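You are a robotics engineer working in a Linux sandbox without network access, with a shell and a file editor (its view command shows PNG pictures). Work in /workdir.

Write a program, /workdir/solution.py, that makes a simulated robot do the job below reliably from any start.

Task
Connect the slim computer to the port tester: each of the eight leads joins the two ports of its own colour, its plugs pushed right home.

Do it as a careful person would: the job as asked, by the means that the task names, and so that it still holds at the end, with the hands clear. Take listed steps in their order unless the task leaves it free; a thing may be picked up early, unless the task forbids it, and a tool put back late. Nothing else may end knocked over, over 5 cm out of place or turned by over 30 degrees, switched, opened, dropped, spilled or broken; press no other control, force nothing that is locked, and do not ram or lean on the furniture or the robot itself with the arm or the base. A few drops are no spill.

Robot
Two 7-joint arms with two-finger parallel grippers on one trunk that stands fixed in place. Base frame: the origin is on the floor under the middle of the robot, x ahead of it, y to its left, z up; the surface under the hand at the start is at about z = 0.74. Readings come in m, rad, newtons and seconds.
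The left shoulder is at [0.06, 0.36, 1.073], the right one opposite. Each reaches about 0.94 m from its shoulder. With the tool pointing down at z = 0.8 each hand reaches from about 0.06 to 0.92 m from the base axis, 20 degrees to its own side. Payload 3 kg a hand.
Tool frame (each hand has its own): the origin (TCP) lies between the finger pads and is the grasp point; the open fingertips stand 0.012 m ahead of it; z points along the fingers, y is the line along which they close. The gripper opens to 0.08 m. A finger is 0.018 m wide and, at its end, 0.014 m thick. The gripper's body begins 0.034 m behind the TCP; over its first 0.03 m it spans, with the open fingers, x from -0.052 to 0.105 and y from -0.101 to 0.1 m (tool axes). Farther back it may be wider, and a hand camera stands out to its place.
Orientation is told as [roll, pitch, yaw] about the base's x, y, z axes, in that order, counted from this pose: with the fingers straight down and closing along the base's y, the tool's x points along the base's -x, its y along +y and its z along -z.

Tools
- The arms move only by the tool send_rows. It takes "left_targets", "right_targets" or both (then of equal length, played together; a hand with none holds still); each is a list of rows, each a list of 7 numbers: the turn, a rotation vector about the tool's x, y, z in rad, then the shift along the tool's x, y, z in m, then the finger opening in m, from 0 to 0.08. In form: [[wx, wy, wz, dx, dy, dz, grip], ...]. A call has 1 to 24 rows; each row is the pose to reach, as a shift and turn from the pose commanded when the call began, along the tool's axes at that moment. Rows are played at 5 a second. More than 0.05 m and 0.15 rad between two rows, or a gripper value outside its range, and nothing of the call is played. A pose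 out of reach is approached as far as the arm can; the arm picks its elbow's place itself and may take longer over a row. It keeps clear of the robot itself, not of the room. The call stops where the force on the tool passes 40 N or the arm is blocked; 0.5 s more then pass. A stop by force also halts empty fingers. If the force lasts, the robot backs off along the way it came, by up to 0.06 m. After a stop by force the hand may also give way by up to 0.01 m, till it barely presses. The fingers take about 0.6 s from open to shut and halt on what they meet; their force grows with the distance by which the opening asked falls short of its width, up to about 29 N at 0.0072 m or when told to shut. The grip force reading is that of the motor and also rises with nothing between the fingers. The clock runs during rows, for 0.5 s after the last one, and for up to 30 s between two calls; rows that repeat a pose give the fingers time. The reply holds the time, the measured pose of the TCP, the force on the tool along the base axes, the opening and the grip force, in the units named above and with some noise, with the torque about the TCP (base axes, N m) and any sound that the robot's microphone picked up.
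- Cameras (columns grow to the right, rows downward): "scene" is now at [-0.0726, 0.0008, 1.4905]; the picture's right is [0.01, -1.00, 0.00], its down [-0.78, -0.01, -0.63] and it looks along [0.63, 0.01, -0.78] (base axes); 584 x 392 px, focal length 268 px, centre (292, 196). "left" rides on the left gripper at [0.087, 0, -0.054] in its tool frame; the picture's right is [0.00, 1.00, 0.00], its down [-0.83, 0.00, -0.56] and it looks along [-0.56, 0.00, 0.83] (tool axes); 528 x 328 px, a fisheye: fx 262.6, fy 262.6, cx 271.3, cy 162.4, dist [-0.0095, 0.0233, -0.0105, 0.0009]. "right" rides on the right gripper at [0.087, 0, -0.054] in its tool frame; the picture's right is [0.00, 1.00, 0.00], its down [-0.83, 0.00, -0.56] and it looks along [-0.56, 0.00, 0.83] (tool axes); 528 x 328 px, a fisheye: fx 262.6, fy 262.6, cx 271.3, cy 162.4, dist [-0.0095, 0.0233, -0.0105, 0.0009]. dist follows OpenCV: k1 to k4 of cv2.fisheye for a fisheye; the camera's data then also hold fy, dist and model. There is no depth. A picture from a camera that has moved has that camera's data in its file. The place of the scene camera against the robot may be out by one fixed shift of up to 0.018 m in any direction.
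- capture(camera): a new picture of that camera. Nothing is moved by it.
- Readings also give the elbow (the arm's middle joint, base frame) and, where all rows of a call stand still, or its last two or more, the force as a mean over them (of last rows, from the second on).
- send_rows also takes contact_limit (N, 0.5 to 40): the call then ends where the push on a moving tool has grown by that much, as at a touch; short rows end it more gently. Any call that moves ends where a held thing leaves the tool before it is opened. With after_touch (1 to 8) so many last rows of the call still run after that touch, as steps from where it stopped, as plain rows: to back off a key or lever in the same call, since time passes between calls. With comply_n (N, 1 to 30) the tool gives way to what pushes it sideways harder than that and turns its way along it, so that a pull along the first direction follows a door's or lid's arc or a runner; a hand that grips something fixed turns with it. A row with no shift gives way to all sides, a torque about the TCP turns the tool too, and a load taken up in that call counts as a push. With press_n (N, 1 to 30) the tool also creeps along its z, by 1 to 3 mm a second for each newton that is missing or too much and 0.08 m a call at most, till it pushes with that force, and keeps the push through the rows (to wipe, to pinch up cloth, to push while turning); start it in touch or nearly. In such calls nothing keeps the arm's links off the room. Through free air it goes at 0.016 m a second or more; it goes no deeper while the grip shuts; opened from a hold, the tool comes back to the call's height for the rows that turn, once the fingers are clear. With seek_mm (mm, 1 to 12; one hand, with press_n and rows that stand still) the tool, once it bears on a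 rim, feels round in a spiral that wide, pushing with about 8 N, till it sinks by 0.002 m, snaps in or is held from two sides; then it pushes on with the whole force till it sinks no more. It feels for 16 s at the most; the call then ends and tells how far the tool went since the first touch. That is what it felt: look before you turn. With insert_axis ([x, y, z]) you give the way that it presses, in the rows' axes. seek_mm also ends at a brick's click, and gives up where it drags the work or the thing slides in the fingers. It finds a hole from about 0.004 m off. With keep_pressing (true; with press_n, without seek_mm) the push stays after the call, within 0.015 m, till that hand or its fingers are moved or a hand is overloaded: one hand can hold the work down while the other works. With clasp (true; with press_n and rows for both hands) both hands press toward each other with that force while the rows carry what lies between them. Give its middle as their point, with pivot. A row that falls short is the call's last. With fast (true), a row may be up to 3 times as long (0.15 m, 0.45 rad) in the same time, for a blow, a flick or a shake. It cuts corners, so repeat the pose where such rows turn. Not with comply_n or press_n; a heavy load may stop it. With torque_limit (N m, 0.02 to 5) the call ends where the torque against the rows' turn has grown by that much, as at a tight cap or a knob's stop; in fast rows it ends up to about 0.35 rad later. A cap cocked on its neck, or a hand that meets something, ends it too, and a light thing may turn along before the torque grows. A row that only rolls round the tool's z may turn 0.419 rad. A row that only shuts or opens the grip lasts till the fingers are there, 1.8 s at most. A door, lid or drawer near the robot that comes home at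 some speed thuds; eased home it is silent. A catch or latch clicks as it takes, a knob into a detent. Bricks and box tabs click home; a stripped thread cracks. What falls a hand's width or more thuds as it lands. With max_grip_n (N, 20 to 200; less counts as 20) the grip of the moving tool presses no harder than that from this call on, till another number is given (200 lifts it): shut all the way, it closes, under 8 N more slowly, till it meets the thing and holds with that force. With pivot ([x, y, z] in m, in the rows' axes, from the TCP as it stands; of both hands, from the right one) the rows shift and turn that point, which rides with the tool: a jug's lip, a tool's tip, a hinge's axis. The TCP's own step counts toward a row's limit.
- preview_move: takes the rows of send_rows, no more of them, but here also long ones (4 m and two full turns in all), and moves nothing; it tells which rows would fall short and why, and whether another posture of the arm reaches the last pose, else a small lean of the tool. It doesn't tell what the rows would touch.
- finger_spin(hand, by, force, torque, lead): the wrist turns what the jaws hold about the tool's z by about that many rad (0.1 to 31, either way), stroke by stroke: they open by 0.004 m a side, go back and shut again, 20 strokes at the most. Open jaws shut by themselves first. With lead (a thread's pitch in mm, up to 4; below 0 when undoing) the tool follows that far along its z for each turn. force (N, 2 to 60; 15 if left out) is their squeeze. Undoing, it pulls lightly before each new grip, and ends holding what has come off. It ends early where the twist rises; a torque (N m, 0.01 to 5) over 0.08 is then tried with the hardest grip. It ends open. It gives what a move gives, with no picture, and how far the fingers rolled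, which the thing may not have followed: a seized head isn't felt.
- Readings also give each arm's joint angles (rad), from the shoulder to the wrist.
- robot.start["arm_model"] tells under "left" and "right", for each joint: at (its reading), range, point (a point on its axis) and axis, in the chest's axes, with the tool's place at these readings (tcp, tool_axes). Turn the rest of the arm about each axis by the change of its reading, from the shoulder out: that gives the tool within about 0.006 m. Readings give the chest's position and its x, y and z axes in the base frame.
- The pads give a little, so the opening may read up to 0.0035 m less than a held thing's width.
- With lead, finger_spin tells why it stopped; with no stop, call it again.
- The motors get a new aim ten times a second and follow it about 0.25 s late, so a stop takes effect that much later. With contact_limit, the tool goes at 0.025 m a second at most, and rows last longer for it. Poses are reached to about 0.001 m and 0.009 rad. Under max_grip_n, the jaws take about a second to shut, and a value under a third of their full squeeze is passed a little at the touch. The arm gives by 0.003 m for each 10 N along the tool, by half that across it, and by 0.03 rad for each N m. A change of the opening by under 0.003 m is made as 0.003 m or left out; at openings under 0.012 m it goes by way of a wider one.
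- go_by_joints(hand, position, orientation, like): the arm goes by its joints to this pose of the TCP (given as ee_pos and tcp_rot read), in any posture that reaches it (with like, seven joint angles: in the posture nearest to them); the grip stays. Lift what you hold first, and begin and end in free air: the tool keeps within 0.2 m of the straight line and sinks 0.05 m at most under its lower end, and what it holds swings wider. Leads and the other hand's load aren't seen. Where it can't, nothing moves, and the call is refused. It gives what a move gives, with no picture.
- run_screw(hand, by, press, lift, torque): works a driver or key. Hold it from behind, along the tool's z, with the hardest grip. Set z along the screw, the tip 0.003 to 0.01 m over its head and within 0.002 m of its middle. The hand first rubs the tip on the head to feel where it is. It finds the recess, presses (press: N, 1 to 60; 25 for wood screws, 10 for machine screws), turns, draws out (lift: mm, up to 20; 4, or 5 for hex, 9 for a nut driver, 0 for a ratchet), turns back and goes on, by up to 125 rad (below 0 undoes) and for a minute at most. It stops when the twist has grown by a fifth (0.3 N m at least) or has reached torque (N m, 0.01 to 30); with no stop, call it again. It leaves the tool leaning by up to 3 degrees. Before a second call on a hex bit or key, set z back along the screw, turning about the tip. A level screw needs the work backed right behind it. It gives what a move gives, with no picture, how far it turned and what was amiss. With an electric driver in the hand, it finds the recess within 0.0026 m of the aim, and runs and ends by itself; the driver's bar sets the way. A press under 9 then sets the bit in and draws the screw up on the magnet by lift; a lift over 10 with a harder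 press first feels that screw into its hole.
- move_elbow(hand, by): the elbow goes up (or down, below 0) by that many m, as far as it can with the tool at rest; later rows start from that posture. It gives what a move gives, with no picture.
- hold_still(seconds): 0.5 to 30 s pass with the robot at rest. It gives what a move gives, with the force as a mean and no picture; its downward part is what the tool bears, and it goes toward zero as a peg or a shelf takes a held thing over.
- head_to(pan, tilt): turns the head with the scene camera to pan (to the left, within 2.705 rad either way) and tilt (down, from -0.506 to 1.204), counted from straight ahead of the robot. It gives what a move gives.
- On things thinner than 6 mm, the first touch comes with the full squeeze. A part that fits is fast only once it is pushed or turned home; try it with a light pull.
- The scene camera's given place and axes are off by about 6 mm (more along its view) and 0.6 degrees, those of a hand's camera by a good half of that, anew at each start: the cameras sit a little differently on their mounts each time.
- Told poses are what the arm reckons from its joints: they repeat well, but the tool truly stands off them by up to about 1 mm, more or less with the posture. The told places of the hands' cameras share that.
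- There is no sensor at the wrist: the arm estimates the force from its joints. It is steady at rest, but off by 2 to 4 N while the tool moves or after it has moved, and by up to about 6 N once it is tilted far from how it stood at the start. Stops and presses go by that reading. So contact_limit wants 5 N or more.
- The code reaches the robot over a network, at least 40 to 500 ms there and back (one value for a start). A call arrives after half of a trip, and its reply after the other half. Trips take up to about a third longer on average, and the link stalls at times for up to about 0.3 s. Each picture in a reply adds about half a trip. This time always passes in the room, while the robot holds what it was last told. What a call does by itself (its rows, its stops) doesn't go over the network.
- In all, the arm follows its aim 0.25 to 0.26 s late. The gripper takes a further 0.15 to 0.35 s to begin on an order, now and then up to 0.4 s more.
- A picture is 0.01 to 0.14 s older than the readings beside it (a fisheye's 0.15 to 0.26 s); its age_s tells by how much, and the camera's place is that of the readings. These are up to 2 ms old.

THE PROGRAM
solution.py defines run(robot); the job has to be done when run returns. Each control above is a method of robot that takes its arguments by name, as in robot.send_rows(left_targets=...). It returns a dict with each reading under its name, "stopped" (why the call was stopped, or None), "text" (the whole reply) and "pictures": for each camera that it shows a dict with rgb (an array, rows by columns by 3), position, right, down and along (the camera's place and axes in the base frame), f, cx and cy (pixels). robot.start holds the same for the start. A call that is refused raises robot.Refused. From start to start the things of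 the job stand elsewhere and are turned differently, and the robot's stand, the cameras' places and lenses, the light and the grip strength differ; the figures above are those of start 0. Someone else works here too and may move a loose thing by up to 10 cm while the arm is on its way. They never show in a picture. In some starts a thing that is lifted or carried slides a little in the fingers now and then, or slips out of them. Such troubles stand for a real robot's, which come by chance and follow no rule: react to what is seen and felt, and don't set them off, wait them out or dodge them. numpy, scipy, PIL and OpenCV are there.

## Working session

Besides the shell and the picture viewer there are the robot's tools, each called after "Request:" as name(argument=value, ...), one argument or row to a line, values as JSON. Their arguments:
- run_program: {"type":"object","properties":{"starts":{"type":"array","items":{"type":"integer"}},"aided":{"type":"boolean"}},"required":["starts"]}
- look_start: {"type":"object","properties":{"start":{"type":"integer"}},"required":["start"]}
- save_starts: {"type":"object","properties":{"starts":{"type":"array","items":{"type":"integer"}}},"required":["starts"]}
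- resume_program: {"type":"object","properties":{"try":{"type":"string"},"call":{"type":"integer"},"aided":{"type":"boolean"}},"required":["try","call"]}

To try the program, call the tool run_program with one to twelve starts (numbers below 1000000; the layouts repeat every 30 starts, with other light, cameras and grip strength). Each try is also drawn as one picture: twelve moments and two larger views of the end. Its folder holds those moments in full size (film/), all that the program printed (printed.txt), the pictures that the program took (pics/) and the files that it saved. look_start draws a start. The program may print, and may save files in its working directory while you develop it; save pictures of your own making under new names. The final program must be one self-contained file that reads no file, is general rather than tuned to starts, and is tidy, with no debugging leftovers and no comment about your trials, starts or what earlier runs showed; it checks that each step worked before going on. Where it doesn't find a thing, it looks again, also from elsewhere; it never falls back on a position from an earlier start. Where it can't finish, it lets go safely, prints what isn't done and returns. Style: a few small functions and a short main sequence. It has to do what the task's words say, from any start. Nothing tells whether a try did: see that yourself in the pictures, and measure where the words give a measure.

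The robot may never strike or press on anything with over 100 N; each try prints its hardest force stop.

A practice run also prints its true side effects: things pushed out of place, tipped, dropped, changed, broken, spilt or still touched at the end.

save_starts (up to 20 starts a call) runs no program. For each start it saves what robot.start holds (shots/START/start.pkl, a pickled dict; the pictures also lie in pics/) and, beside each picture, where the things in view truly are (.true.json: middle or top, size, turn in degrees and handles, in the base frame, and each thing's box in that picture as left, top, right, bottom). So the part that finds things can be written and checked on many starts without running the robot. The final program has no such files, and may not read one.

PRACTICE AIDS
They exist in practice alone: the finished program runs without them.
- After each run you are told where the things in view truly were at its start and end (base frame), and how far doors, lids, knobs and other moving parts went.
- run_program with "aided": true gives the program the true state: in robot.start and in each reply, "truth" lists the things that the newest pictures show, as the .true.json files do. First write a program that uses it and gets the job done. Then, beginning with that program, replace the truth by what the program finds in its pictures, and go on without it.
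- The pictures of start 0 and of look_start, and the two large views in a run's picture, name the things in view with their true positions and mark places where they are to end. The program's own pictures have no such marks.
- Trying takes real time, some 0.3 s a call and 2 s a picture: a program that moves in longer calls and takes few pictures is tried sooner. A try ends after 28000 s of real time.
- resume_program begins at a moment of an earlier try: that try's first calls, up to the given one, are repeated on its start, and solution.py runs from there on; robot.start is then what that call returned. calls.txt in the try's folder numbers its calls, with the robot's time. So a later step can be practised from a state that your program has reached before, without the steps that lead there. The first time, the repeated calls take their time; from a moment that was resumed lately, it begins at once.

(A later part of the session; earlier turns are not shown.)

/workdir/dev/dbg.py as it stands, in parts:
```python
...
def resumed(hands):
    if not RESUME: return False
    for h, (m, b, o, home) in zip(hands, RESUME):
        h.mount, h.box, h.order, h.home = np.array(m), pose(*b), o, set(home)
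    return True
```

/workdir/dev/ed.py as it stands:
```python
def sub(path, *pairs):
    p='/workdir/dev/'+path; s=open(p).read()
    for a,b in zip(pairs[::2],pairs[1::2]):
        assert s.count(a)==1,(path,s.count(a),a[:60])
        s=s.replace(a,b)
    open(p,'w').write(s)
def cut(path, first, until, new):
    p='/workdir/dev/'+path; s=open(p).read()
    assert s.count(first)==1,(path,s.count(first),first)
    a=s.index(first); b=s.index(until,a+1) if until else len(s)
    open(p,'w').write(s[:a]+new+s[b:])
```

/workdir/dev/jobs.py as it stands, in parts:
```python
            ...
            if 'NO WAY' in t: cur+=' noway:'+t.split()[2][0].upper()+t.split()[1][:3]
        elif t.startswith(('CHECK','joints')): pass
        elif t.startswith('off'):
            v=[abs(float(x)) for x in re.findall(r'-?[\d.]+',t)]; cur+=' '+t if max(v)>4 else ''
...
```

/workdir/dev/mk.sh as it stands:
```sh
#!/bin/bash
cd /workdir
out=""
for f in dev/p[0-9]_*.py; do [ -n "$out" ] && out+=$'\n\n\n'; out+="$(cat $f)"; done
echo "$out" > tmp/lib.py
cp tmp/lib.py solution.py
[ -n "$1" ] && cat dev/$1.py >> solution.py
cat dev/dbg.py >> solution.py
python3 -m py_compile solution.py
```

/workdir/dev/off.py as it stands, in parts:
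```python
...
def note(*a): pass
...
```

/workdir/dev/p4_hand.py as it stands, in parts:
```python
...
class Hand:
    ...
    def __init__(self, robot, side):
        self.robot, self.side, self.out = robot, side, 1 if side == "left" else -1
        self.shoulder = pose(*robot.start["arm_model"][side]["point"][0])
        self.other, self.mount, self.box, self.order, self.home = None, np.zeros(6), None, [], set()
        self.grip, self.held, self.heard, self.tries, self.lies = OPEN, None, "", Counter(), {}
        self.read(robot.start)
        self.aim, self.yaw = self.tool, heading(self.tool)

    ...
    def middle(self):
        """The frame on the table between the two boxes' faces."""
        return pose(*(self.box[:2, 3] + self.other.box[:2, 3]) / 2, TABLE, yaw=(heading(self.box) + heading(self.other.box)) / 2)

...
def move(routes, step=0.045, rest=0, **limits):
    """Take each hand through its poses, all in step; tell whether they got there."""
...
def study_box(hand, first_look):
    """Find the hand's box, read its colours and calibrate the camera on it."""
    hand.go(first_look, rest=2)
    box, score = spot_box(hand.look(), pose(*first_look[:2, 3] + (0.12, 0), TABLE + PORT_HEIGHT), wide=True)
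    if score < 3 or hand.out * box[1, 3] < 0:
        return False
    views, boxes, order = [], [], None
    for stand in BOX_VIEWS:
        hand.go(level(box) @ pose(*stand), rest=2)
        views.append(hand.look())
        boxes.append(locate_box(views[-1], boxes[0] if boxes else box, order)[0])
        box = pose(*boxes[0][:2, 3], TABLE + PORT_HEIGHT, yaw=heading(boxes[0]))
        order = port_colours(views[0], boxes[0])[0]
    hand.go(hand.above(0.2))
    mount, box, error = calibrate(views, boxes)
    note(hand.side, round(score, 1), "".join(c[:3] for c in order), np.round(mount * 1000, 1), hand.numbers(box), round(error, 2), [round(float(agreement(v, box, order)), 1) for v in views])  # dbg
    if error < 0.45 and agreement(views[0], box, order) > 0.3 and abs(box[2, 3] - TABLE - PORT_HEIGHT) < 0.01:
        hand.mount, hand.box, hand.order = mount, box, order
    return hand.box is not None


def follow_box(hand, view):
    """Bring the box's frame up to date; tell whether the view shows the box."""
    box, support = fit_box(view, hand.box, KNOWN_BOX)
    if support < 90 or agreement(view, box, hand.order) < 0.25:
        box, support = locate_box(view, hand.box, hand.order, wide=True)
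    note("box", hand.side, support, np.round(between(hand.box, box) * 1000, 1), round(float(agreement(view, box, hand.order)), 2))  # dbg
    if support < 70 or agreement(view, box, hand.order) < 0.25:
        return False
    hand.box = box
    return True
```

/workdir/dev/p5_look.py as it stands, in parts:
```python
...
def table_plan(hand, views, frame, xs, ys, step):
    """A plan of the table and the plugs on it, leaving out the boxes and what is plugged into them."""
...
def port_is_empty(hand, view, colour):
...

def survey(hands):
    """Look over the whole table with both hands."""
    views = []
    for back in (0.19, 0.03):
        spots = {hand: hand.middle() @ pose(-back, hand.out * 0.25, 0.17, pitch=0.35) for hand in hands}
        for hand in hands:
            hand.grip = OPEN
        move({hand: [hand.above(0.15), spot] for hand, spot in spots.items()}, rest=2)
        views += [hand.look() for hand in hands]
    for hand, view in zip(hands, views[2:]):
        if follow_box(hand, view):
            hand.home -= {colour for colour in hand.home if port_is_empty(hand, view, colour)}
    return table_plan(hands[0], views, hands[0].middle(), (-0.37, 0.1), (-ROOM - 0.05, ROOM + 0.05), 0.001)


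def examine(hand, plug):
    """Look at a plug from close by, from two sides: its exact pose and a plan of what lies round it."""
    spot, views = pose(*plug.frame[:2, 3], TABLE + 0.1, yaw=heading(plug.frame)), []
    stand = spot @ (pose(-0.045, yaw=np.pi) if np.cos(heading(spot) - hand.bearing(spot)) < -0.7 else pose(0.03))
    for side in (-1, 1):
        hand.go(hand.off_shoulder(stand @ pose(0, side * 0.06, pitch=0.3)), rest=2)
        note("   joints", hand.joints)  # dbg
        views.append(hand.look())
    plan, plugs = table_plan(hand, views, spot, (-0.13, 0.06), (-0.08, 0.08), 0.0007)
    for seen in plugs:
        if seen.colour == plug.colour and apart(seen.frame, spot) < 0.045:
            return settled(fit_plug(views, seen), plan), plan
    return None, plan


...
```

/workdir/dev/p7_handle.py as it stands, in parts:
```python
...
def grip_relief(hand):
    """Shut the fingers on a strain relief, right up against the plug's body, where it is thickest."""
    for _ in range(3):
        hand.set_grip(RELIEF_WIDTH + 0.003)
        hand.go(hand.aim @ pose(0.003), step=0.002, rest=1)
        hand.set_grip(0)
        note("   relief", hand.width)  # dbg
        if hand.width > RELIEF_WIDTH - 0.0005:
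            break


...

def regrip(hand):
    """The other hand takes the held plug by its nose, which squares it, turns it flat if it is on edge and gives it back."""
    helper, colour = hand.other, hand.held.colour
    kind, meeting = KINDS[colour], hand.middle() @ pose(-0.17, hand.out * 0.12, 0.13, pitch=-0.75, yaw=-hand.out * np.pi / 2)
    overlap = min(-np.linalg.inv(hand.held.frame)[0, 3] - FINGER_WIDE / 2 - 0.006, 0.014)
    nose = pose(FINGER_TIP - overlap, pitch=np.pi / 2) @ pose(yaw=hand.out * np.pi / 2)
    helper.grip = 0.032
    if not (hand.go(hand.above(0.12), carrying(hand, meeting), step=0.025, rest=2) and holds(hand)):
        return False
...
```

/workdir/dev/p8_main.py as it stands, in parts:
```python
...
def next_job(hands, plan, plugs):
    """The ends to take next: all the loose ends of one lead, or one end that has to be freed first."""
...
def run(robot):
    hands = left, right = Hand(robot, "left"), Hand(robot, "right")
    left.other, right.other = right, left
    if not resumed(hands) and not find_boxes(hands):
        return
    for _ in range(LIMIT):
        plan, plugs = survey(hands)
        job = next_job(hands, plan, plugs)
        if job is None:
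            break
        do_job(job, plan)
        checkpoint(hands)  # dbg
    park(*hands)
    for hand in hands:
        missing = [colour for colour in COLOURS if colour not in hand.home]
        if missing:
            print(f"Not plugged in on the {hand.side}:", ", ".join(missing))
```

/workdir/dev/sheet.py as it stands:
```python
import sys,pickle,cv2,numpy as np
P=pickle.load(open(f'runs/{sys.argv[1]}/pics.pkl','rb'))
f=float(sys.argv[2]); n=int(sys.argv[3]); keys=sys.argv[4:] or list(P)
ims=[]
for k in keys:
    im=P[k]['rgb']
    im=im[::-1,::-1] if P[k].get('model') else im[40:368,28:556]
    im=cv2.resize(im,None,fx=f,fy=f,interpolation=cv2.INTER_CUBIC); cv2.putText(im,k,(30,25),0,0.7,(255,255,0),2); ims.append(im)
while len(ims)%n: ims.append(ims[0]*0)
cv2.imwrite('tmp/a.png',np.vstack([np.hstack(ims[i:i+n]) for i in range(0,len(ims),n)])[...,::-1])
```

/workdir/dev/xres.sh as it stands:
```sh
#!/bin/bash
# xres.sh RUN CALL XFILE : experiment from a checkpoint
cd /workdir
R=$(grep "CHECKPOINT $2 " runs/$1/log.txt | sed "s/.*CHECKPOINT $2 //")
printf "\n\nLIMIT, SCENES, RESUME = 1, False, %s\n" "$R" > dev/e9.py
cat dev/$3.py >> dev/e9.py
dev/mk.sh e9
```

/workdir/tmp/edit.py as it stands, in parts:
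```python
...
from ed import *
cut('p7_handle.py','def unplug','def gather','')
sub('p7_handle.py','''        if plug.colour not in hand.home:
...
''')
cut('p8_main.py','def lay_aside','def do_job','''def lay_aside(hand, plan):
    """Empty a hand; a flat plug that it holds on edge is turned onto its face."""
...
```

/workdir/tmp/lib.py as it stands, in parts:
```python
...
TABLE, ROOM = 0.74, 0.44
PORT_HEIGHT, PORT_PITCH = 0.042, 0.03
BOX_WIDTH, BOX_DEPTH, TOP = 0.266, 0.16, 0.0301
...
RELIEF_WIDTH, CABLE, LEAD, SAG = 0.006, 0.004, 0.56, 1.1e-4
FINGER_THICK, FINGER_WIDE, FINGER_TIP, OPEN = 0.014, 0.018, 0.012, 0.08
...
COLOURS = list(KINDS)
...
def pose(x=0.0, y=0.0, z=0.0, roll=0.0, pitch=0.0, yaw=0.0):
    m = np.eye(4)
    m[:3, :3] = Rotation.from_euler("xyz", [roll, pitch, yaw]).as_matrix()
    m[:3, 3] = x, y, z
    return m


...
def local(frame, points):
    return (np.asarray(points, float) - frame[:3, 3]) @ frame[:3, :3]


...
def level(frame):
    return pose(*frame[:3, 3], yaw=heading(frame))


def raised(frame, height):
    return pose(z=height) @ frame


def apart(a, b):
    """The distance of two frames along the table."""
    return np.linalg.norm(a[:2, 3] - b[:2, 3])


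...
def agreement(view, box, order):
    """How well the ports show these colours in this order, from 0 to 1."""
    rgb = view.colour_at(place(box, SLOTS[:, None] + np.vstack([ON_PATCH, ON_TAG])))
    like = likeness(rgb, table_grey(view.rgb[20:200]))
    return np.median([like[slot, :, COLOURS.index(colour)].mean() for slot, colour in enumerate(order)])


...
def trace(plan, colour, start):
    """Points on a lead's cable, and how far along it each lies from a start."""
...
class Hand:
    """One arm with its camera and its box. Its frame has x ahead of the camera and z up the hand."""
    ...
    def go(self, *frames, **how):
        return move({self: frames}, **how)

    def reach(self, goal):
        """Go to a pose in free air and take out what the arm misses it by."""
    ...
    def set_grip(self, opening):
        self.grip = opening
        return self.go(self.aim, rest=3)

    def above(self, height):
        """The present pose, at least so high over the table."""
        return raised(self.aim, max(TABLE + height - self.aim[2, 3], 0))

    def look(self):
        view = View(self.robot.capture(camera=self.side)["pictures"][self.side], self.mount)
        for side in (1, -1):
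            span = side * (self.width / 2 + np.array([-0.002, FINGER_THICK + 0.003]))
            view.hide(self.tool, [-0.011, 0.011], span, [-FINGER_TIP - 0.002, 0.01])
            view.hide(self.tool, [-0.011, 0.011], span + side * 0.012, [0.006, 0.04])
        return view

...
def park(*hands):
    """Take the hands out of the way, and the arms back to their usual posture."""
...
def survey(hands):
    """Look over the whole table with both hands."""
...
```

View /workdir/tmp/a.png

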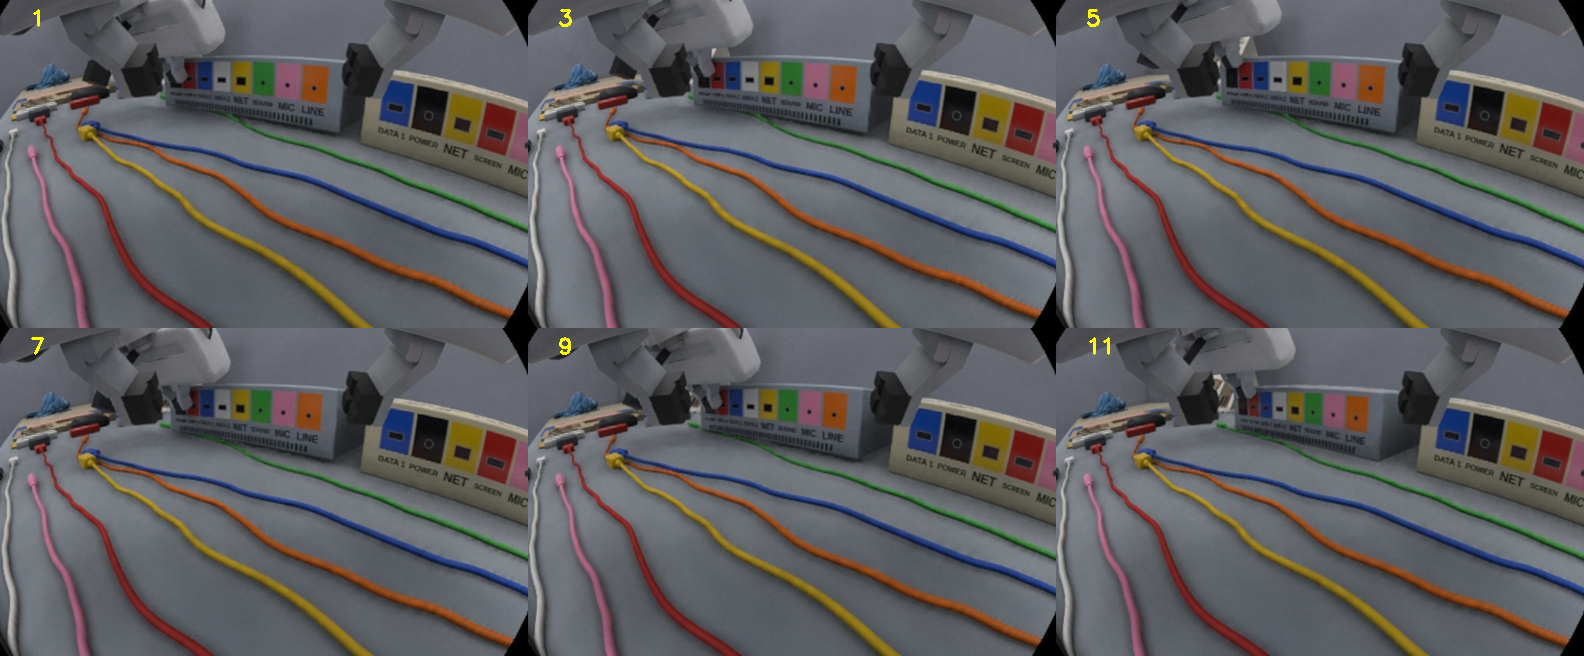

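```bash
cd /workdir; cat > dev/x3.py <<'EOF'


def run(robot):
    hands = left, right = Hand(robot, "left"), Hand(robot, "right")
    left.other, right.other = right, left
    resumed(hands)
    box = left.box
    right.go(level(box) @ pose(-0.16, -0.17, 0.03, pitch=-0.55, yaw=0.6), rest=2)
    right.look()
    left.grip = 0.05
    edge = level(box) @ pose(0, 0.03, TOP)
    grip = edge @ pose(pitch=-np.pi / 4) @ pose(yaw=np.pi / 2) @ pose(z=-0.005)
    left.go(left.above(0.2), grip @ pose(z=0.06), step=0.03, rest=2)
    left.reach(grip)
    idle = left.force
    def say(tag):
        note(tag, np.round((left.tool - grip)[:3, 3] @ level(box)[:3, :3] * 1000, 1), np.round((left.force - idle) @ level(box)[:3, :3], 1), left.width)
    say("at"); right.look()
    left.set_grip(0); say("shut"); right.look()
    for i in range(6):
        left.go(level(box) @ pose(0.0006 * (i + 1), 0, 0.002 * (i + 1)) @ np.linalg.inv(level(box)) @ grip, rest=2); say("up")
    right.look()
    for i in range(8):
        left.go(level(box) @ pose(0.004 * (i + 2), 0, 0.012) @ np.linalg.inv(level(box)) @ grip, rest=2); say("back")
    right.look()
    for i in range(4):
        left.go(level(box) @ pose(0.036, 0, 0.012 - 0.004 * (i + 1)) @ np.linalg.inv(level(box)) @ grip, rest=2); say("down")
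    right.look()
    left.set_grip(0.05); left.go(left.aim @ pose(z=0.05), step=0.01)
    park(left, right)
    survey(hands)
EOF
dev/xres.sh 029_start91 61 x3
```

```text
(no output)
```

Request:
resume_program(
  try="029_start91",
  call=61,
)

```text
start 91: the program ran to its end; ended at 167 s after 39 calls; force stops 14, the hardest at 45 N; side effects: none; picture: runs/032_start91/film.png
truly, at the start (base frame, m): black test lead middle [0.495, 0.061, 0.743]; black test plug middle [0.48, 0.363, 0.746], turned 1.0 degrees; black test plug middle [0.505, -0.241, 0.746], turned -176.0 degrees; red test lead middle [0.56, 0.169, 0.742]; red test plug middle [0.548, 0.471, 0.745], turned 2.0 degrees; red test plug middle [0.572, -0.134, 0.745], turned -178.0 degrees; blue test lead middle [0.672, 0.026, 0.742]; blue test plug middle [0.667, 0.328, 0.744], turned 1.0 degrees; blue test plug middle [0.677, -0.277, 0.744], turned -179.0 degrees; white test lead middle [0.515, 0.132, 0.745]; white test plug middle [0.498, 0.432, 0.744], turned 1.0 degrees; white test plug middle [0.594, -0.151, 0.751], turned -151.0 degrees; yellow test lead middle [0.604, -0.022, 0.742]; yellow test plug middle [0.602, 0.282, 0.746], turned 0.0 degrees; yellow test plug middle [0.605, -0.326, 0.746], turned -180.0 degrees; green test lead middle [0.737, 0.115, 0.742]
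truly, at the end (base frame, m): black test lead middle [0.495, 0.061, 0.743]; black test plug middle [0.48, 0.363, 0.746], turned 1.0 degrees; black test plug middle [0.505, -0.241, 0.746], turned -176.0 degrees; red test lead middle [0.56, 0.169, 0.742]; red test plug middle [0.548, 0.471, 0.745], turned 2.0 degrees; red test plug middle [0.572, -0.134, 0.745], turned -178.0 degrees; blue test lead middle [0.661, 0.025, 0.742]; blue test plug middle [0.611, 0.322, 0.744], turned 11.0 degrees; blue test plug middle [0.677, -0.276, 0.744], turned -179.0 degrees; white test lead middle [0.515, 0.132, 0.745]; white test plug middle [0.498, 0.432, 0.744], turned 1.0 degrees; white test plug middle [0.594, -0.151, 0.751], turned -151.0 degrees; yellow test lead middle [0.603, -0.022, 0.742]; yellow test plug middle [0.596, 0.281, 0.746], turned 6.0 degrees; yellow test plug middle [0.605, -0.326, 0.746], turned -180.0 degrees; green test lead middle [0.737, 0.115, 0.742]
```

```bash
cd /workdir; cat runs/032_start91/log.txt | cut -c1-150; python3 dev/sheet.py 032_start91 1.0 3 1 2 3 4 5 8
```

```text
[5 t=120 p1] at [ 0.6  0.2 -0.5] [0. 0. 0.] 0.0503
[7 t=123 p2]    reply: stopped in row 2 (left hand): the force on the tool passed its limit at 45 N (the readings are from after the stop); the comman
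[7 t=123 p2] shut [-9.4 -4.8 12.7] [-0.2 -0.3  1. ] 0.0
[9 t=124 p3]    reply: stopped in row 3 (left hand): the force on the tool passed its limit at 45 N (the readings are from after the stop); the comman
[9 t=124 p3] up [-8.3 -4.1 12.9] [-5.9  0.6  4.5] 0.0
[10 t=126 p3] up [-6.2 -1.9 12.8] [-30.1   4.4  21.3] 0.0
[11 t=127 p3] up [-6.1 -1.8 12.8] [-32.8   4.3  20.3] 0.0
[12 t=128 p3] up [-6.1 -1.8 13. ] [-32.    3.9  16.9] 0.0
[13 t=130 p3]    reply: stopped in row 3 (left hand): the force on the tool passed its limit at 40 N (the readings are from after the stop); the comma
[13 t=130 p3] up [-4.9 -0.9 13.2] [-4.1  2.2  3.1] 0.0
[14 t=131 p3] up [-2.8 -0.5 14. ] [-22.6   5.4   9.4] 0.0
[16 t=133 p4]    reply: stopped in row 3 (left hand): the force on the tool passed its limit at 40 N (the readings are from after the stop); the comma
[16 t=133 p4] back [-0.8 -0.2 15.3] [-3.9  2.1  3.1] 0.0
[17 t=134 p4] back [ 3.9  2.6 15.3] [-29.8  11.9  12.7] 0.0
[18 t=135 p4]    reply: stopped in row 2 (left hand): the force on the tool passed its limit at 44 N (the readings are from after the stop); the comma
[18 t=135 p4] back [ 4.7  3.4 15.4] [-4.3  2.1  5.1] 0.0
[19 t=136 p4]    reply: stopped in row 2 (left hand): the force on the tool passed its limit at 41 N (the readings are from after the stop); the comma
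[19 t=136 p4] back [ 6.6  4.2 15.2] [-7.3  1.2  4.9] 0.0
[20 t=138 p4]    reply: stopped in row 2 (left hand): the force on the tool passed its limit at 45 N (the readings are from after the stop); the comma
[20 t=138 p4] back [ 8.8  5.7 15.3] [-5.1  0.1  3.9] 0.0
[21 t=139 p4]    reply: stopped in row 2 (left hand): the force on the tool passed its limit at 40 N (the readings are from after the stop); the comma
[21 t=139 p4] back [11.6  6.  12.8] [-1.  -1.3 -0.2] 0.0
[22 t=140 p4]    reply: stopped in row 2 (left hand): the force on the tool passed its limit at 40 N (the readings are from after the stop); the comma
[22 t=140 p4] back [14.4  5.4 15. ] [-3.2  0.7  4.4] 0.0
[23 t=141 p4]    reply: stopped in row 2 (left hand): the force on the tool passed its limit at 42 N (the readings are from after the stop); the comma
[23 t=141 p4] back [15.5  4.8 15.3] [-4.8  0.8  2.7] 0.0
[25 t=143 p5]    reply: stopped in row 2 (left hand): the force on the tool passed its limit at 45 N (the readings are from after the stop); the comma
[25 t=143 p5] down [16.3  4.9 15.2] [-5.8  1.   4. ] 0.0
[26 t=144 p5]    reply: stopped in row 2 (left hand): the force on the tool passed its limit at 40 N (the readings are from after the stop); the comma
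[26 t=144 p5] down [16.5  4.9 15.2] [-4.9  0.9  2.1] 0.0
[27 t=145 p5]    reply: stopped in row 2 (left hand): the force on the tool passed its limit at 45 N (the readings are from after the stop); the comma
[27 t=145 p5] down [16.4  4.8 15.1] [-4.8  1.   3.9] 0.0
[28 t=146 p5]    reply: stopped in row 2 (left hand): the force on the tool passed its limit at 40 N (the readings are from after the stop); the comma
[28 t=146 p5] down [16.3  4.7 15. ] [-6.1  1.8  2.1] 0.0
[39 t=166 p10] box left 148 [  20.5   16.3   -3.3   -2.   -19.8 -143.3] 0.94
[39 t=166 p10] box right 172 [ 0.1  0.1 -0.1  0.8 -1.6 -0.1] 0.82
```

View /workdir/tmp/a.png

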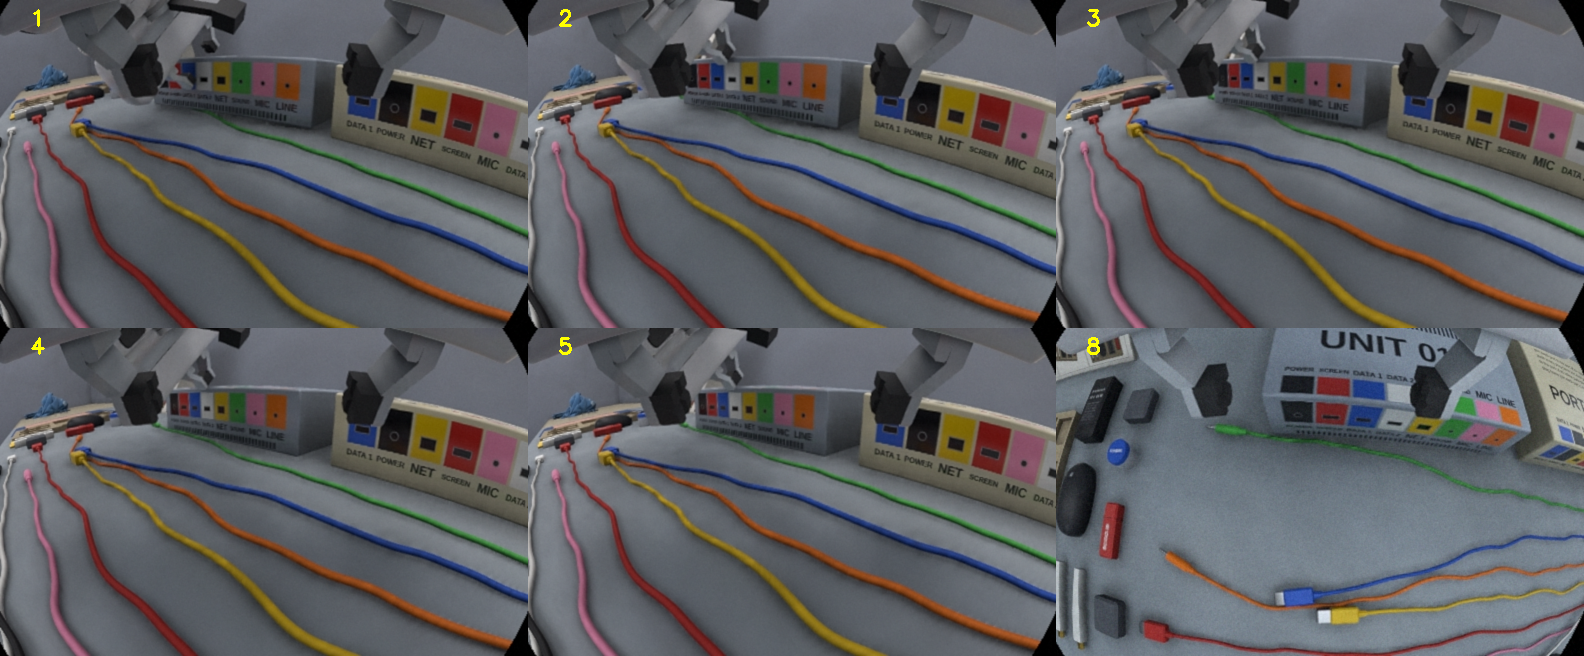

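```bash
cd /workdir; grep -h -E "\] (left|right) [0-9]\.[0-9] " runs/0[12]*/log.txt | sed -E 's/.*\] (left|right) [0-9.]+ [a-z]+ \[[^]]*\] /\1 /' | cut -c1-70 | sort -u | head -40; grep -n "box left" runs/029_start93/log.txt | tail -12; python3 dev/sheet.py 029_start93 1.0 3 161 173 176 179 181 128
```

```text
left [ 0.6145  0.1833  0.7807  0.0009  0.0017 -0.0559] 0.13 [1.0, 0.8,
left [ 0.6147  0.1827  0.7815 -0.0004  0.001  -0.0579] 0.15 [1.0, 0.8,
left [ 0.7009  0.1143  0.7819  0.0031 -0.0016  0.1455] 0.16 [1.0, 0.8,
left [ 0.7015  0.114   0.7816 -0.0023 -0.0016  0.1447] 0.21 [1.0, 0.8,
left [ 0.7724  0.1208  0.7813 -0.0018  0.0065 -0.0055] 0.19 [1.0, 0.8,
left [0.7559 0.2105 0.7853 0.0042 0.0193 0.1441] 0.2 [1.0, 0.8, 0.9, 0
right [ 0.6084 -0.1236  0.7822 -0.0009 -0.0013 -0.1066] 0.17 [0.9, 0.8
right [ 0.6085 -0.1233  0.7819  0.0016  0.0023 -0.1089] 0.14 [1.0, 0.9
right [ 0.7099 -0.1823  0.7818  0.0016  0.0037  0.0488] 0.15 [1.0, 0.8
right [ 0.7105 -0.1815  0.7819  0.0039  0.0011  0.0504] 0.12 [1.0, 0.7
right [ 0.7362 -0.1755  0.7859  0.0027  0.0328  0.0488] 0.25 [0.9, 0.9
right [ 0.7724 -0.0795  0.7815  0.0003  0.0064 -0.0005] 0.12 [1.0, 0.9
545:[594 t=970 p136] box left 112 [ 0.1  0.4  0.4  2.7 -0.7 -0.6] 0.83
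593:[662 t=1064 p144] box left 98 [-0.  -0.3 -0.1 -0.3 -0.   0.1] 0.83
608:[690 t=1114 p146] box left 94 [ 0.2  0.1  0.2  0.4 -0.5  0.3] 0.83
625:[717 t=1155 p150] box left 79 [ 0.5 -0.  -0.8 -7.2 -0.1 -3.7] 0.96
639:[730 t=1179 p153] box left 101 [-0.9  0.4  0.6  6.6  0.4  1.9] 0.84
657:[753 t=1209 p157] box left 87 [ 0.9 -0.5 -0.6 -4.2 -6.5  0. ] 0.97
680:[784 t=1264 p162] box left 73 [-0.6  0.1  0.5  2.3  5.3 -2.2] 0.99
709:[821 t=1313 p167] box left 93 [ 0.7 -0.1 -0.7 -3.  -2.   1. ] 0.98
728:[845 t=1356 p172] box left 56 [ 0.4 -0.4  0.9  3.6  3.1  0.9] 0.9
748:[885 t=1427 p176] box left 60 [ 0.1 -0.5  0.7  1.8  0.6 -2.1] 0.9
753:[906 t=1472 p179] box left 78 [ 0.1 -0.3  0.7  4.3  3.   2.9] 0.9
768:[927 t=1500 p183] box left 84 [ 0.   0.2 -0.3 -3.2 -0.2 -1.6] 0.98
```

View /workdir/tmp/a.png

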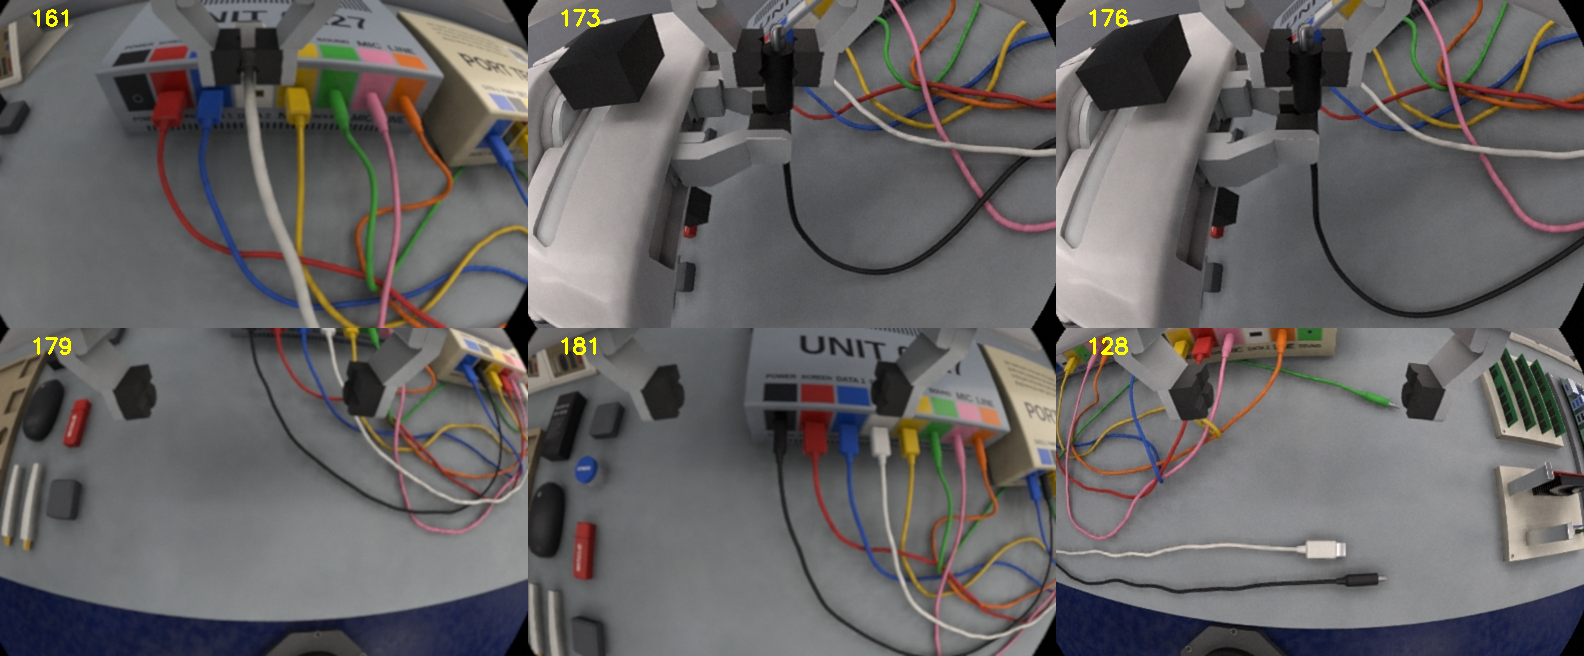

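```bash
cd /workdir; cat > /tmp/e.py <<'EOF'
import sys; sys.path.insert(0,'/workdir/dev'); from ed import *
sub('p4_hand.py', 'if support < 70 or agreement(view, box, hand.order) < 0.25:\n        return False', 'if support < 45 or agreement(view, box, hand.order) < 0.25:\n        return False',
 'abs(box[2, 3] - TABLE - PORT_HEIGHT) < 0.01:\n        hand.mount, hand.box, hand.order = mount, box, order',
 'abs(box[2, 3] - TABLE - PORT_HEIGHT) < 0.016:\n        hand.mount, hand.box, hand.first_box, hand.order = mount, box, box, order',
 'self.other, self.mount, self.box, self.order, self.home = None, np.zeros(6), None, [], set()',
 'self.other, self.mount, self.box, self.first_box, self.order, self.home = None, np.zeros(6), None, None, [], set()')
cut('p5_look.py', 'def survey(hands):', 'def examine(', '''def look_down(hands, back, aside):
    spots = {hand: hand.middle() @ pose(-back, hand.out * aside, 0.17, pitch=0.35) for hand in hands}
    for hand in hands:
        hand.grip = OPEN
    move({hand: [hand.above(0.15), spot] for hand, spot in spots.items()}, rest=2)
    return [hand.look() for hand in hands]


def survey(hands):
    """Look over the whole table with both hands, and again from elsewhere if a plug is missing."""
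    views = look_down(hands, 0.19, 0.25) + look_down(hands, 0.03, 0.25)
    for hand, view in zip(hands, views[2:]):
        if follow_box(hand, view):
            hand.home -= {colour for colour in hand.home if port_is_empty(hand, view, colour)}
    loose = Counter(colour for hand in hands for colour in COLOURS if colour not in hand.home)
    area = hands[0].middle(), (-0.37, 0.1), (-ROOM - 0.05, ROOM + 0.05), 0.001
    plan, plugs = table_plan(hands[0], views, *area)
    if loose - Counter(plug.colour for plug in plugs):
        plan, plugs = table_plan(hands[0], views + look_down(hands, 0.02, 0.34) + look_down(hands, 0.12, 0.19), *area)
    return plan, plugs


def overlap(hand, plan, plugs):
    """How far the right and the left end of the hand's box stand over the leads; a hidden stretch is taken as straight."""
    depths = [(-1, -1)]
    for colour in {plug.colour for plug in plugs}:
        points = np.vstack([trace(plan, colour, plug.frame)[0] for plug in plugs if plug.colour == colour])
        x, y, _ = local(level(hand.box), points).T
        depths.append(np.interp([-BOX_WIDTH / 2, BOX_WIDTH / 2], np.sort(y), x[np.argsort(y)]))
    return np.max(depths, 0)


''')
sub('p7_handle.py', '''    for _ in range(3):
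        hand.set_grip(RELIEF_WIDTH + 0.003)
''', '''    last = 0
    for _ in range(3):
        hand.set_grip(RELIEF_WIDTH + 0.003)
''', '''        if hand.width > RELIEF_WIDTH - 0.0005:
            break
''', '''        if hand.width > RELIEF_WIDTH - 0.0005 or hand.width < last + 0.00015:
            break
        last = hand.width
''', '''def regrip(hand):''', '''def ease_back(hand, plan, plugs):
    """If the hand's box stands on a lead, push it back just far enough; tell whether it did."""
    right, left = overlap(hand, plan, plugs)
    lifted = hand.box[2, 3] - TABLE - PORT_HEIGHT
    length = min(max(right, left, 0) + 0.01, 0.036 - apart(hand.box, hand.first_box))
    note("overlap", hand.side, np.round(np.array([right, left, lifted, length]) * 1000, 1))  # dbg
    if hand.home or hand.tries["box"] == 3 or length < 0.005 or lifted < 0.002 and max(right, left) < -0.003:
        return False
    hand.tries["box"] += 1
    touch = level(hand.box) @ pose(0, np.clip(left - right, -0.04, 0.04), 0.016)
    before, after = (touch @ pose(ahead, pitch=-0.5) @ pose(-FINGER_WIDE / 2, 0, FINGER_TIP) for ahead in (-0.01, length + 0.004))
    park(hand.other)
    hand.grip = 0
    hand.go(hand.above(0.15), raised(before, 0.07), before, step=0.025)
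    hand.go(after, step=0.003, rest=1)
    note("shoved", np.round((hand.tool - after)[:3, 3] * 1000, 1), hand.force)  # dbg
    hand.go(before, step=0.015)
    return True


def regrip(hand):''')
sub('p8_main.py', '''        job = next_job(hands, plan, plugs)
''', '''        if any(ease_back(hand, plan, plugs) for hand in hands):
            continue
        job = next_job(hands, plan, plugs)
''')
sub('dbg.py', 'h.mount, h.box, h.order, h.home = np.array(m), pose(*b), o, set(home)', 'h.mount, h.box, h.order, h.home = np.array(m), pose(*b), o, set(home); h.first_box = h.box')
sub('jobs.py', "elif t.startswith(('CHECK','joints')): pass", "elif t.startswith(('CHECK','joints')): pass\n        elif t.startswith('overlap') and int(c)>50 and float(re.findall(r'-?[\\d.]+',t)[2])<1.5: pass")
EOF
cat dev/ed.py; python3 /tmp/e.py; dev/mk.sh e7
```

```text
def sub(path, *pairs):
    p='/workdir/dev/'+path; s=open(p).read()
    for a,b in zip(pairs[::2],pairs[1::2]):
        assert s.count(a)==1,(path,s.count(a),a[:60])
        s=s.replace(a,b)
    open(p,'w').write(s)
def cut(path, first, until, new):
    p='/workdir/dev/'+path; s=open(p).read()
    assert s.count(first)==1,(path,s.count(first),first)
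    a=s.index(first); b=s.index(until,a+1) if until else len(s)
    open(p,'w').write(s[:a]+new+s[b:])
```

Request:
run_program(
  starts=[94,95],
)

```text
start 94: the program ran to its end; ended at 1336 s after 876 calls; force stops 2, the hardest at 40 N; side effects: none; picture: runs/033_start94/film.png
truly, at the start (base frame, m): black test lead middle [0.348, 0.062, 0.743]; black test plug middle [0.386, 0.362, 0.746], turned -5.0 degrees; black test plug middle [0.325, -0.24, 0.746], turned 174.0 degrees; red test lead middle [0.419, 0.159, 0.742]; red test plug middle [0.403, 0.461, 0.745], turned 3.0 degrees; red test plug middle [0.435, -0.143, 0.745], turned -177.0 degrees; blue test lead middle [0.533, 0.063, 0.743]; blue test plug middle [0.523, 0.363, 0.744], turned 0.0 degrees; blue test plug middle [0.532, -0.238, 0.744], turned -179.0 degrees; white test lead middle [0.365, 0.166, 0.742]; white test plug middle [0.361, 0.468, 0.744], turned 1.0 degrees; white test plug middle [0.367, -0.136, 0.744], turned -179.0 degrees; yellow test lead middle [0.463, 0.03, 0.742]; yellow test plug middle [0.463, 0.333, 0.746], turned 0.0 degrees; yellow test plug middle [0.463, -0.274, 0.746], turned -180.0 degrees; green test lead middle [0.547, 0.177, 0.742]
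truly, at the end (base frame, m): black test lead middle [0.475, 0.143, 0.76]; black test plug middle [0.609, 0.325, 0.782], turned -91.0 degrees; black test plug middle [0.609, 0.008, 0.782], turned -91.0 degrees; red test lead middle [0.478, 0.114, 0.755]; red test plug middle [0.61, 0.295, 0.782], turned -89.0 degrees; red test plug middle [0.608, -0.051, 0.782], turned -92.0 degrees; blue test lead middle [0.475, 0.107, 0.757]; blue test plug middle [0.61, 0.264, 0.782], turned -90.0 degrees; blue test plug middle [0.61, 0.039, 0.782], turned -92.0 degrees; white test lead middle [0.475, 0.074, 0.763]; white test plug middle [0.61, 0.235, 0.782], turned -90.0 degrees; white test plug middle [0.608, -0.112, 0.782], turned -91.0 degrees; yellow test lead middle [0.499, 0.057, 0.756]; yellow test plug middle [0.613, 0.205, 0.782], turned -90.0 degrees; yellow test plug middle [0.612, -0.022, 0.782], turned -89.0 degrees; green test lead middle [0.492, 0.034, 0.755]

start 95: the program ran to its end; ended at 1546 s after 994 calls; force stops 3, the hardest at 40 N; side effects: none; picture: runs/033_start95/film.png
truly, at the start (base frame, m): black test lead middle [0.316, -0.015, 0.742]; black test plug middle [0.312, 0.289, 0.746], turned 1.0 degrees; black test plug middle [0.319, -0.319, 0.746], turned -179.0 degrees; red test lead middle [0.397, 0.177, 0.743]; red test plug middle [0.375, 0.479, 0.745], turned 4.0 degrees; red test plug middle [0.454, -0.115, 0.746], turned -155.0 degrees; blue test lead middle [0.544, 0.159, 0.744]; blue test plug middle [0.561, 0.46, 0.744], turned -4.0 degrees; blue test plug middle [0.516, -0.141, 0.744], turned 170.0 degrees; white test lead middle [0.349, 0.127, 0.742]; white test plug middle [0.328, 0.428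, 0.744], turned 4.0 degrees; white test plug middle [0.37, -0.175, 0.744], turned -176.0 degrees; yellow test lead middle [0.549, -0.018, 0.742]; yellow test plug middle [0.558, 0.283, 0.746], turned 4.0 degrees; yellow test plug middle [0.526, -0.32, 0.746], turned 176.0 degrees; green test lead middle [0.585, 0.066, 0.742]
truly, at the end (base frame, m): black test lead middle [0.495, 0.14, 0.758]; black test plug middle [0.61, 0.325, 0.782], turned -91.0 degrees; black test plug middle [0.608, 0.001, 0.782], turned -88.0 degrees; red test lead middle [0.418, 0.182, 0.743]; red test plug middle [0.375, 0.479, 0.745], turned 3.0 degrees; red test plug middle [0.447, -0.115, 0.745], turned -168.0 degrees; blue test lead middle [0.518, 0.099, 0.761]; blue test plug middle [0.61, 0.265, 0.782], turned -88.0 degrees; blue test plug middle [0.609, 0.032, 0.782], turned -91.0 degrees; white test lead middle [0.485, 0.036, 0.759]; white test plug middle [0.61, 0.235, 0.782], turned -90.0 degrees; white test plug middle [0.606, -0.118, 0.782], turned -91.0 degrees; yellow test lead middle [0.523, 0.044, 0.757]; yellow test plug middle [0.613, 0.205, 0.782], turned -91.0 degrees; yellow test plug middle [0.611, -0.028, 0.782], turned -91.0 degrees; green test lead middle [0.497, 0.011, 0.756]
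```

```bash
cd /workdir; python3 dev/jobs.py 033_start94 033_start95
```

```text
== 033_start94
   20 left 5.6 blaredbluwhiyelgrepinora [1.9 -1.8 5.4 4. -13.8 7.6] [0.6225 0.2207 0.7811 -0.0009 0.0012 -0.0088] 0.19 [1.0, 0.9, 0.9, 1.0, 1.0, 0.9, 0.9]
   39 right 4.8 blublayelredpinwhioragre [-0.1 -0.3 7.2 0.3 -0.5 1.2] [0.5995 -0.0767 0.7863 0.001 0.0229 0.0538] 0.19 [1.0, 0.9, 1.0, 0.9, 1.0, 1.0, 0.8]
   46 overlap left [-9.9 -30.1 -0.6 10.]
   46 overlap right [27.8 21. 4.4 35.8]
 <stopped in row 16 (right hand): the force on the tool passed its limit>
   49 shoved [-20.1 4.6 -0.9] [-1.4 0.6 -0.5]
 BOXr172[20.7, 2.0, 0.5, -19.4]
   56 overlap right [10.9 -1.7 4.4 15.1]
 <stopped in row 11 (right hand): the force on the tool passed its limit>
   59 shoved [-16.2 3.5 -2.7] [0.2 1.1 1.]
 BOXr146[3.2, 3.0, 0.9, -30.3]
   66 overlap right [10.7 -9.4 5.3 11.4]
   69 shoved [-14.2 2.2 -1.5] [-36.7 -1.2 4.6]
   76 overlap right [10.2 -11.3 4. 9.9]
77 p32 Rora move 1.3: fit0.84 move(1.3 b21 p0.17) w8.5 put
   99 overlap right [-39.3 -36.3 3.9 10.]
100 p38 Lblu move 1.48: fit0.84 move(1.48 b1 p0.17) w15.2 put
   121 overlap right [-39.3 -36. 3.8 10.]
122 p44 Rblu rake 1.8: fit0.86 rake len0.042
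   143 overlap right [-38.1 -35.4 3.9 10.]
144 p52 Lpin rake 1.8: fit0.79 rake len0.042
   166 overlap right [-38.1 -35.7 4.1 10.]
167 p60 Lora rake 4.0: fit0.79 rake len0.107
   189 overlap right [-42.3 -47.9 4. 10.]
190 p68 Rgre rake 1.8: fit0.82 rake len0.047
   210 overlap right [-42.9 -48.6 3.7 10.]
211 p76 Lora rake 4.6: fit0.82 rake len0.087
   232 overlap right [-45. -58. 4.1 10.]
233 p84 Lora rake 5.4: fit0.82 rake len0.072
   254 overlap right [-45.6 -60.7 3.8 10.]
255 p92 Lpin insert 0.0: fit0.79 insert(0.0 b21) w8.5
265 p94 Rpin insert 0.0: fit0.8 insert(0.0 b21) w8.5 BOXl171[1.7, -0.0, 0.2, -2.3] e-0.7/0.1 OK1.0 e-0.0/0.071 OK-0.3 BOXl197[-1.6, -0.2, -0.5, 2.2]
   322 overlap right [-37.5 -29.9 4.3 10.]
323 p102 Lora rake 4.2: fit0.8 rake len0.072
   344 overlap right [-57.9 -105.2 4. 10.]
345 p110 Lora insert 0.38: fit0.83 insert(0.09 b14) w8.7
356 p112 Rora insert 0.0: fit0.84 insert(0.0 b21) w8.7 BOXl185[2.7, 0.1, -0.7, -3.6] e0.2/0.134 ~ OK0.6 BOXr169[-2.4, 2.3, -3.9, -15.3] e0.8/0.129 OK0.6 BOXl203[-2.4, -1.1, 0.8, 7.5]
419 p120 Rblu insert 1.0: fit0.89 insert(1.0 b23) w14.7
428 p122 Lblu insert 0.71: fit0.85 insert(0.71 b39) r5.5 r5.5 w5.5 e-1.1/0.002 ~ OK-0.3 e-0.2/-0.058 x-7.4 x-7.2 x-7.4 x-9.7 x-9.6 regrip 0.0083 regrip2 0.0083 w15.2 e0.7/-0.001 ~ OK-0.1
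541 p138 Rgre insert 1.03: fit0.81 insert(1.0 b21) w8.5
551 p140 Lgre insert 0.0: fit0.81 insert(0.16 b21) w8.5 e0.0/0.089 OK-0.7 BOXl158[1.6, 0.1, -0.7, -2.5] e-1.0/0.098 OK0.6
607 p148 Lyel insert 0.0: fit0.81 insert(0.0 b20) w14.3
616 p150 Ryel insert 0.0: fit0.85 insert(0.0 b20) w14.0 e-0.6/-0.001 ~ OK-0.1 e-0.5/0.002 ~ OK-0.5
674 p158 Lred insert 0.21: fit0.88 insert(0.42 b39) r5.5 r5.7 w5.7
688 p160 Rred insert 0.21: fit0.9 insert(0.38 b39) r5.5 r5.7 w5.7 e-0.8/0.002 ~ OK1.1 e-0.8/0.002 OK0.8
745 p168 Lwhi insert 0.21: fit0.81 roll0.2 insert(0.28 b39) r5.5 r5.5 w5.5
759 p170 Rwhi insert 0.0: fit0.88 insert(0.0 b23) w15.2 BOXl119[1.7, -0.1, -0.7, -1.7] e-0.6/-0.028 OK0.4 e0.5/0.034 OK-0.6
811 p178 Lbla insert 0.21: fit0.85 insert(0.21 b41) r6.0 w6.0
822 p180 Rbla insert 0.0: fit0.86 insert(0.0 b25) w10.6 e-0.4/-0.028 OK0.9 e0.4/0.204 OK-0.5
== 033_start95
   20 left 5.2 blaredbluwhiyelgrepinora [0.9 -1.9 -2.6 1.4 1.7 -5.7] [0.6228 0.2193 0.7808 -0.0028 0.0071 -0.0023] 0.21 [1.0, 0.8, 1.0, 1.0, 1.0, 0.9, 0.9]
   39 right 5.3 blublayelredpinwhioragre [-0.8 0.7 -3.9 -4.7 -3.7 -3.5] [0.6204 -0.0745 0.7819 -0.0013 0.0026 -0.021] 0.16 [1.0, 0.9, 1.0, 1.0, 1.0, 1.0, 0.
   46 overlap left [-44.3 -44.5 -1.7 10.]
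   46 overlap right [-30.9 -44.2 -0.1 10.]
47 p20 Lgre move 1.56: fit0.83 rake len0.092
70 p28 Lgre move 2.38: fit0.83 move(2.38 b1) w8.6 put
93 p34 Rgre move 1.53: fit0.83 move(1.77 b6 p0.34) w8.6 put
115 p40 Rblu move 2.5: fit0.68 move(2.5 b23 p0.50) w15.0 put
136 p46 Rora rake 2.17: fit0.81 rake len0.082 noway:Rblu
164 p58 Lblu move 1.2: fit0.9 move(1.2 b23) w15.4 put <stopped in row 10 (left hand): the force on the tool passed its limit >
   194 shoved [-38.8 -1.6 -3.9] [-3.9 2.6 -1.5]
 noway:Rblu
202 p72 Lyel rake 3.8: fit0.84 rake len0.067 noway:Rblu
230 p84 Lblu move 2.0: fit0.9 move(2.0 b23) w15.4 <stopped in row 4 (left hand): the force on the tool changed by as much> put noway:Rblu
252 p90 Lblu tug 2.54: tug 0.0029
276 p100 Rora rake 2.61: fit0.83 rake len0.067
298 p108 Rora insert 1.26: fit0.81 insert(1.06 b25) dn1.1 w8.6
307 p110 Lora insert 0.0: fit0.83 insert(0.0 b21) w8.6 e1.4/-0.159 OK0.8 e-1.0/0.055 OK-0.1
363 p118 Lyel insert 0.0: fit0.87 insert(0.0 b20) w14.1
372 p120 Ryel insert 0.0: fit0.89 insert(0.0 b20) w14.1 e-1.2/0.012 OK-0.4 e-0.2/0.006 OK0.3
428 p128 Lgre insert 0.0: fit0.8 insert(0.0 b21) w8.6
438 p130 Rgre insert 0.0: fit0.82 insert(0.0 b21) w8.6 e-0.7/0.064 OK0.1 e-0.4/-0.068 OK1.0
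493 p138 Lwhi insert 0.21: fit0.81 roll0.2 insert(0.21 b39) r5.8 w5.8
505 p140 Rwhi insert 0.0: fit0.85 insert(0.0 b23) w15.4 e-0.2/-0.002 OK0.5 e0.3/0.002 OK0.3
558 p148 Lbla insert 0.0: fit0.88 insert(0.71 b41) r6.1 w6.1
569 p150 Rbla insert 0.0: fit0.87 insert(0.0 b25) w10.6 e-0.8/0.001 OK0.2 off [-0.3 4.1 -1.2] e1.6/-0.127 ~ OK1.0
624 p158 Lpin insert 1.0: fit0.38 insert(1.0 b21) <stopped in row 7 (left hand): the force on the tool changed by as much> w6.1
634 p161 Rpin insert 0.0: fit0.79 insert(0.0 b21) w8.6 e-0.4/-0.1 OK1.6 regrip 0.0093 regrip2 0.0093 w6.4 regrip 0.0093 regrip2 0.0093 w6.1 <stopped in row 4 (left hand): the force on the tool changed by as much> put
711 p174 Lpin insert 1.8: fit0.55 up[3.0, -1.4] insert(1.8 b21) <stopped in row 7 (left hand): the force on the tool changed by as much> dn1.2 w9.0 e6.5/0.033 ~ <stopped in row 6 (left hand): the force on the tool passed its limit a> <stopped in row 2 (left hand): the force on the tool passed its limit a> x3.3 regrip 0.0022 e-5.1/-0.061! x4.5 regrip 0.0 e-2.7/-0.045 x4.3 put
821 p185 Lpin move 1.32: fit0.76 up[-0.4, 3.5] move(1.36 b6) w9.0 put
844 p191 Lpin insert 1.6: fit0.77 up[-1.0, 3.0] insert(2.01 b21) w9.0 e-0.0/0.096 OK0.7
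882 p198 Lblu insert 1.21: fit0.81 insert(1.21 b39) <stopped in row 7 (left hand): the force on the tool changed by as much> r5.8 w5.8
894 p200 Rblu insert 1.0: fit0.77 insert(1.0 b23) dn1.6 w15.0 BOXl73[-0.2, 0.5, 0.7, -0.6] e-0.9/0.014 x-8.3 x-8.9 x-8.4 x-8.7 OK-0.1 e1.6/-0.023 OK-1.0
974 p212 Rred insert 1.21: fit0.81 insert(1.21 b39) dn3.0
   994 Not plugged in on the left: red
   994 Not plugged in on the right: red
```

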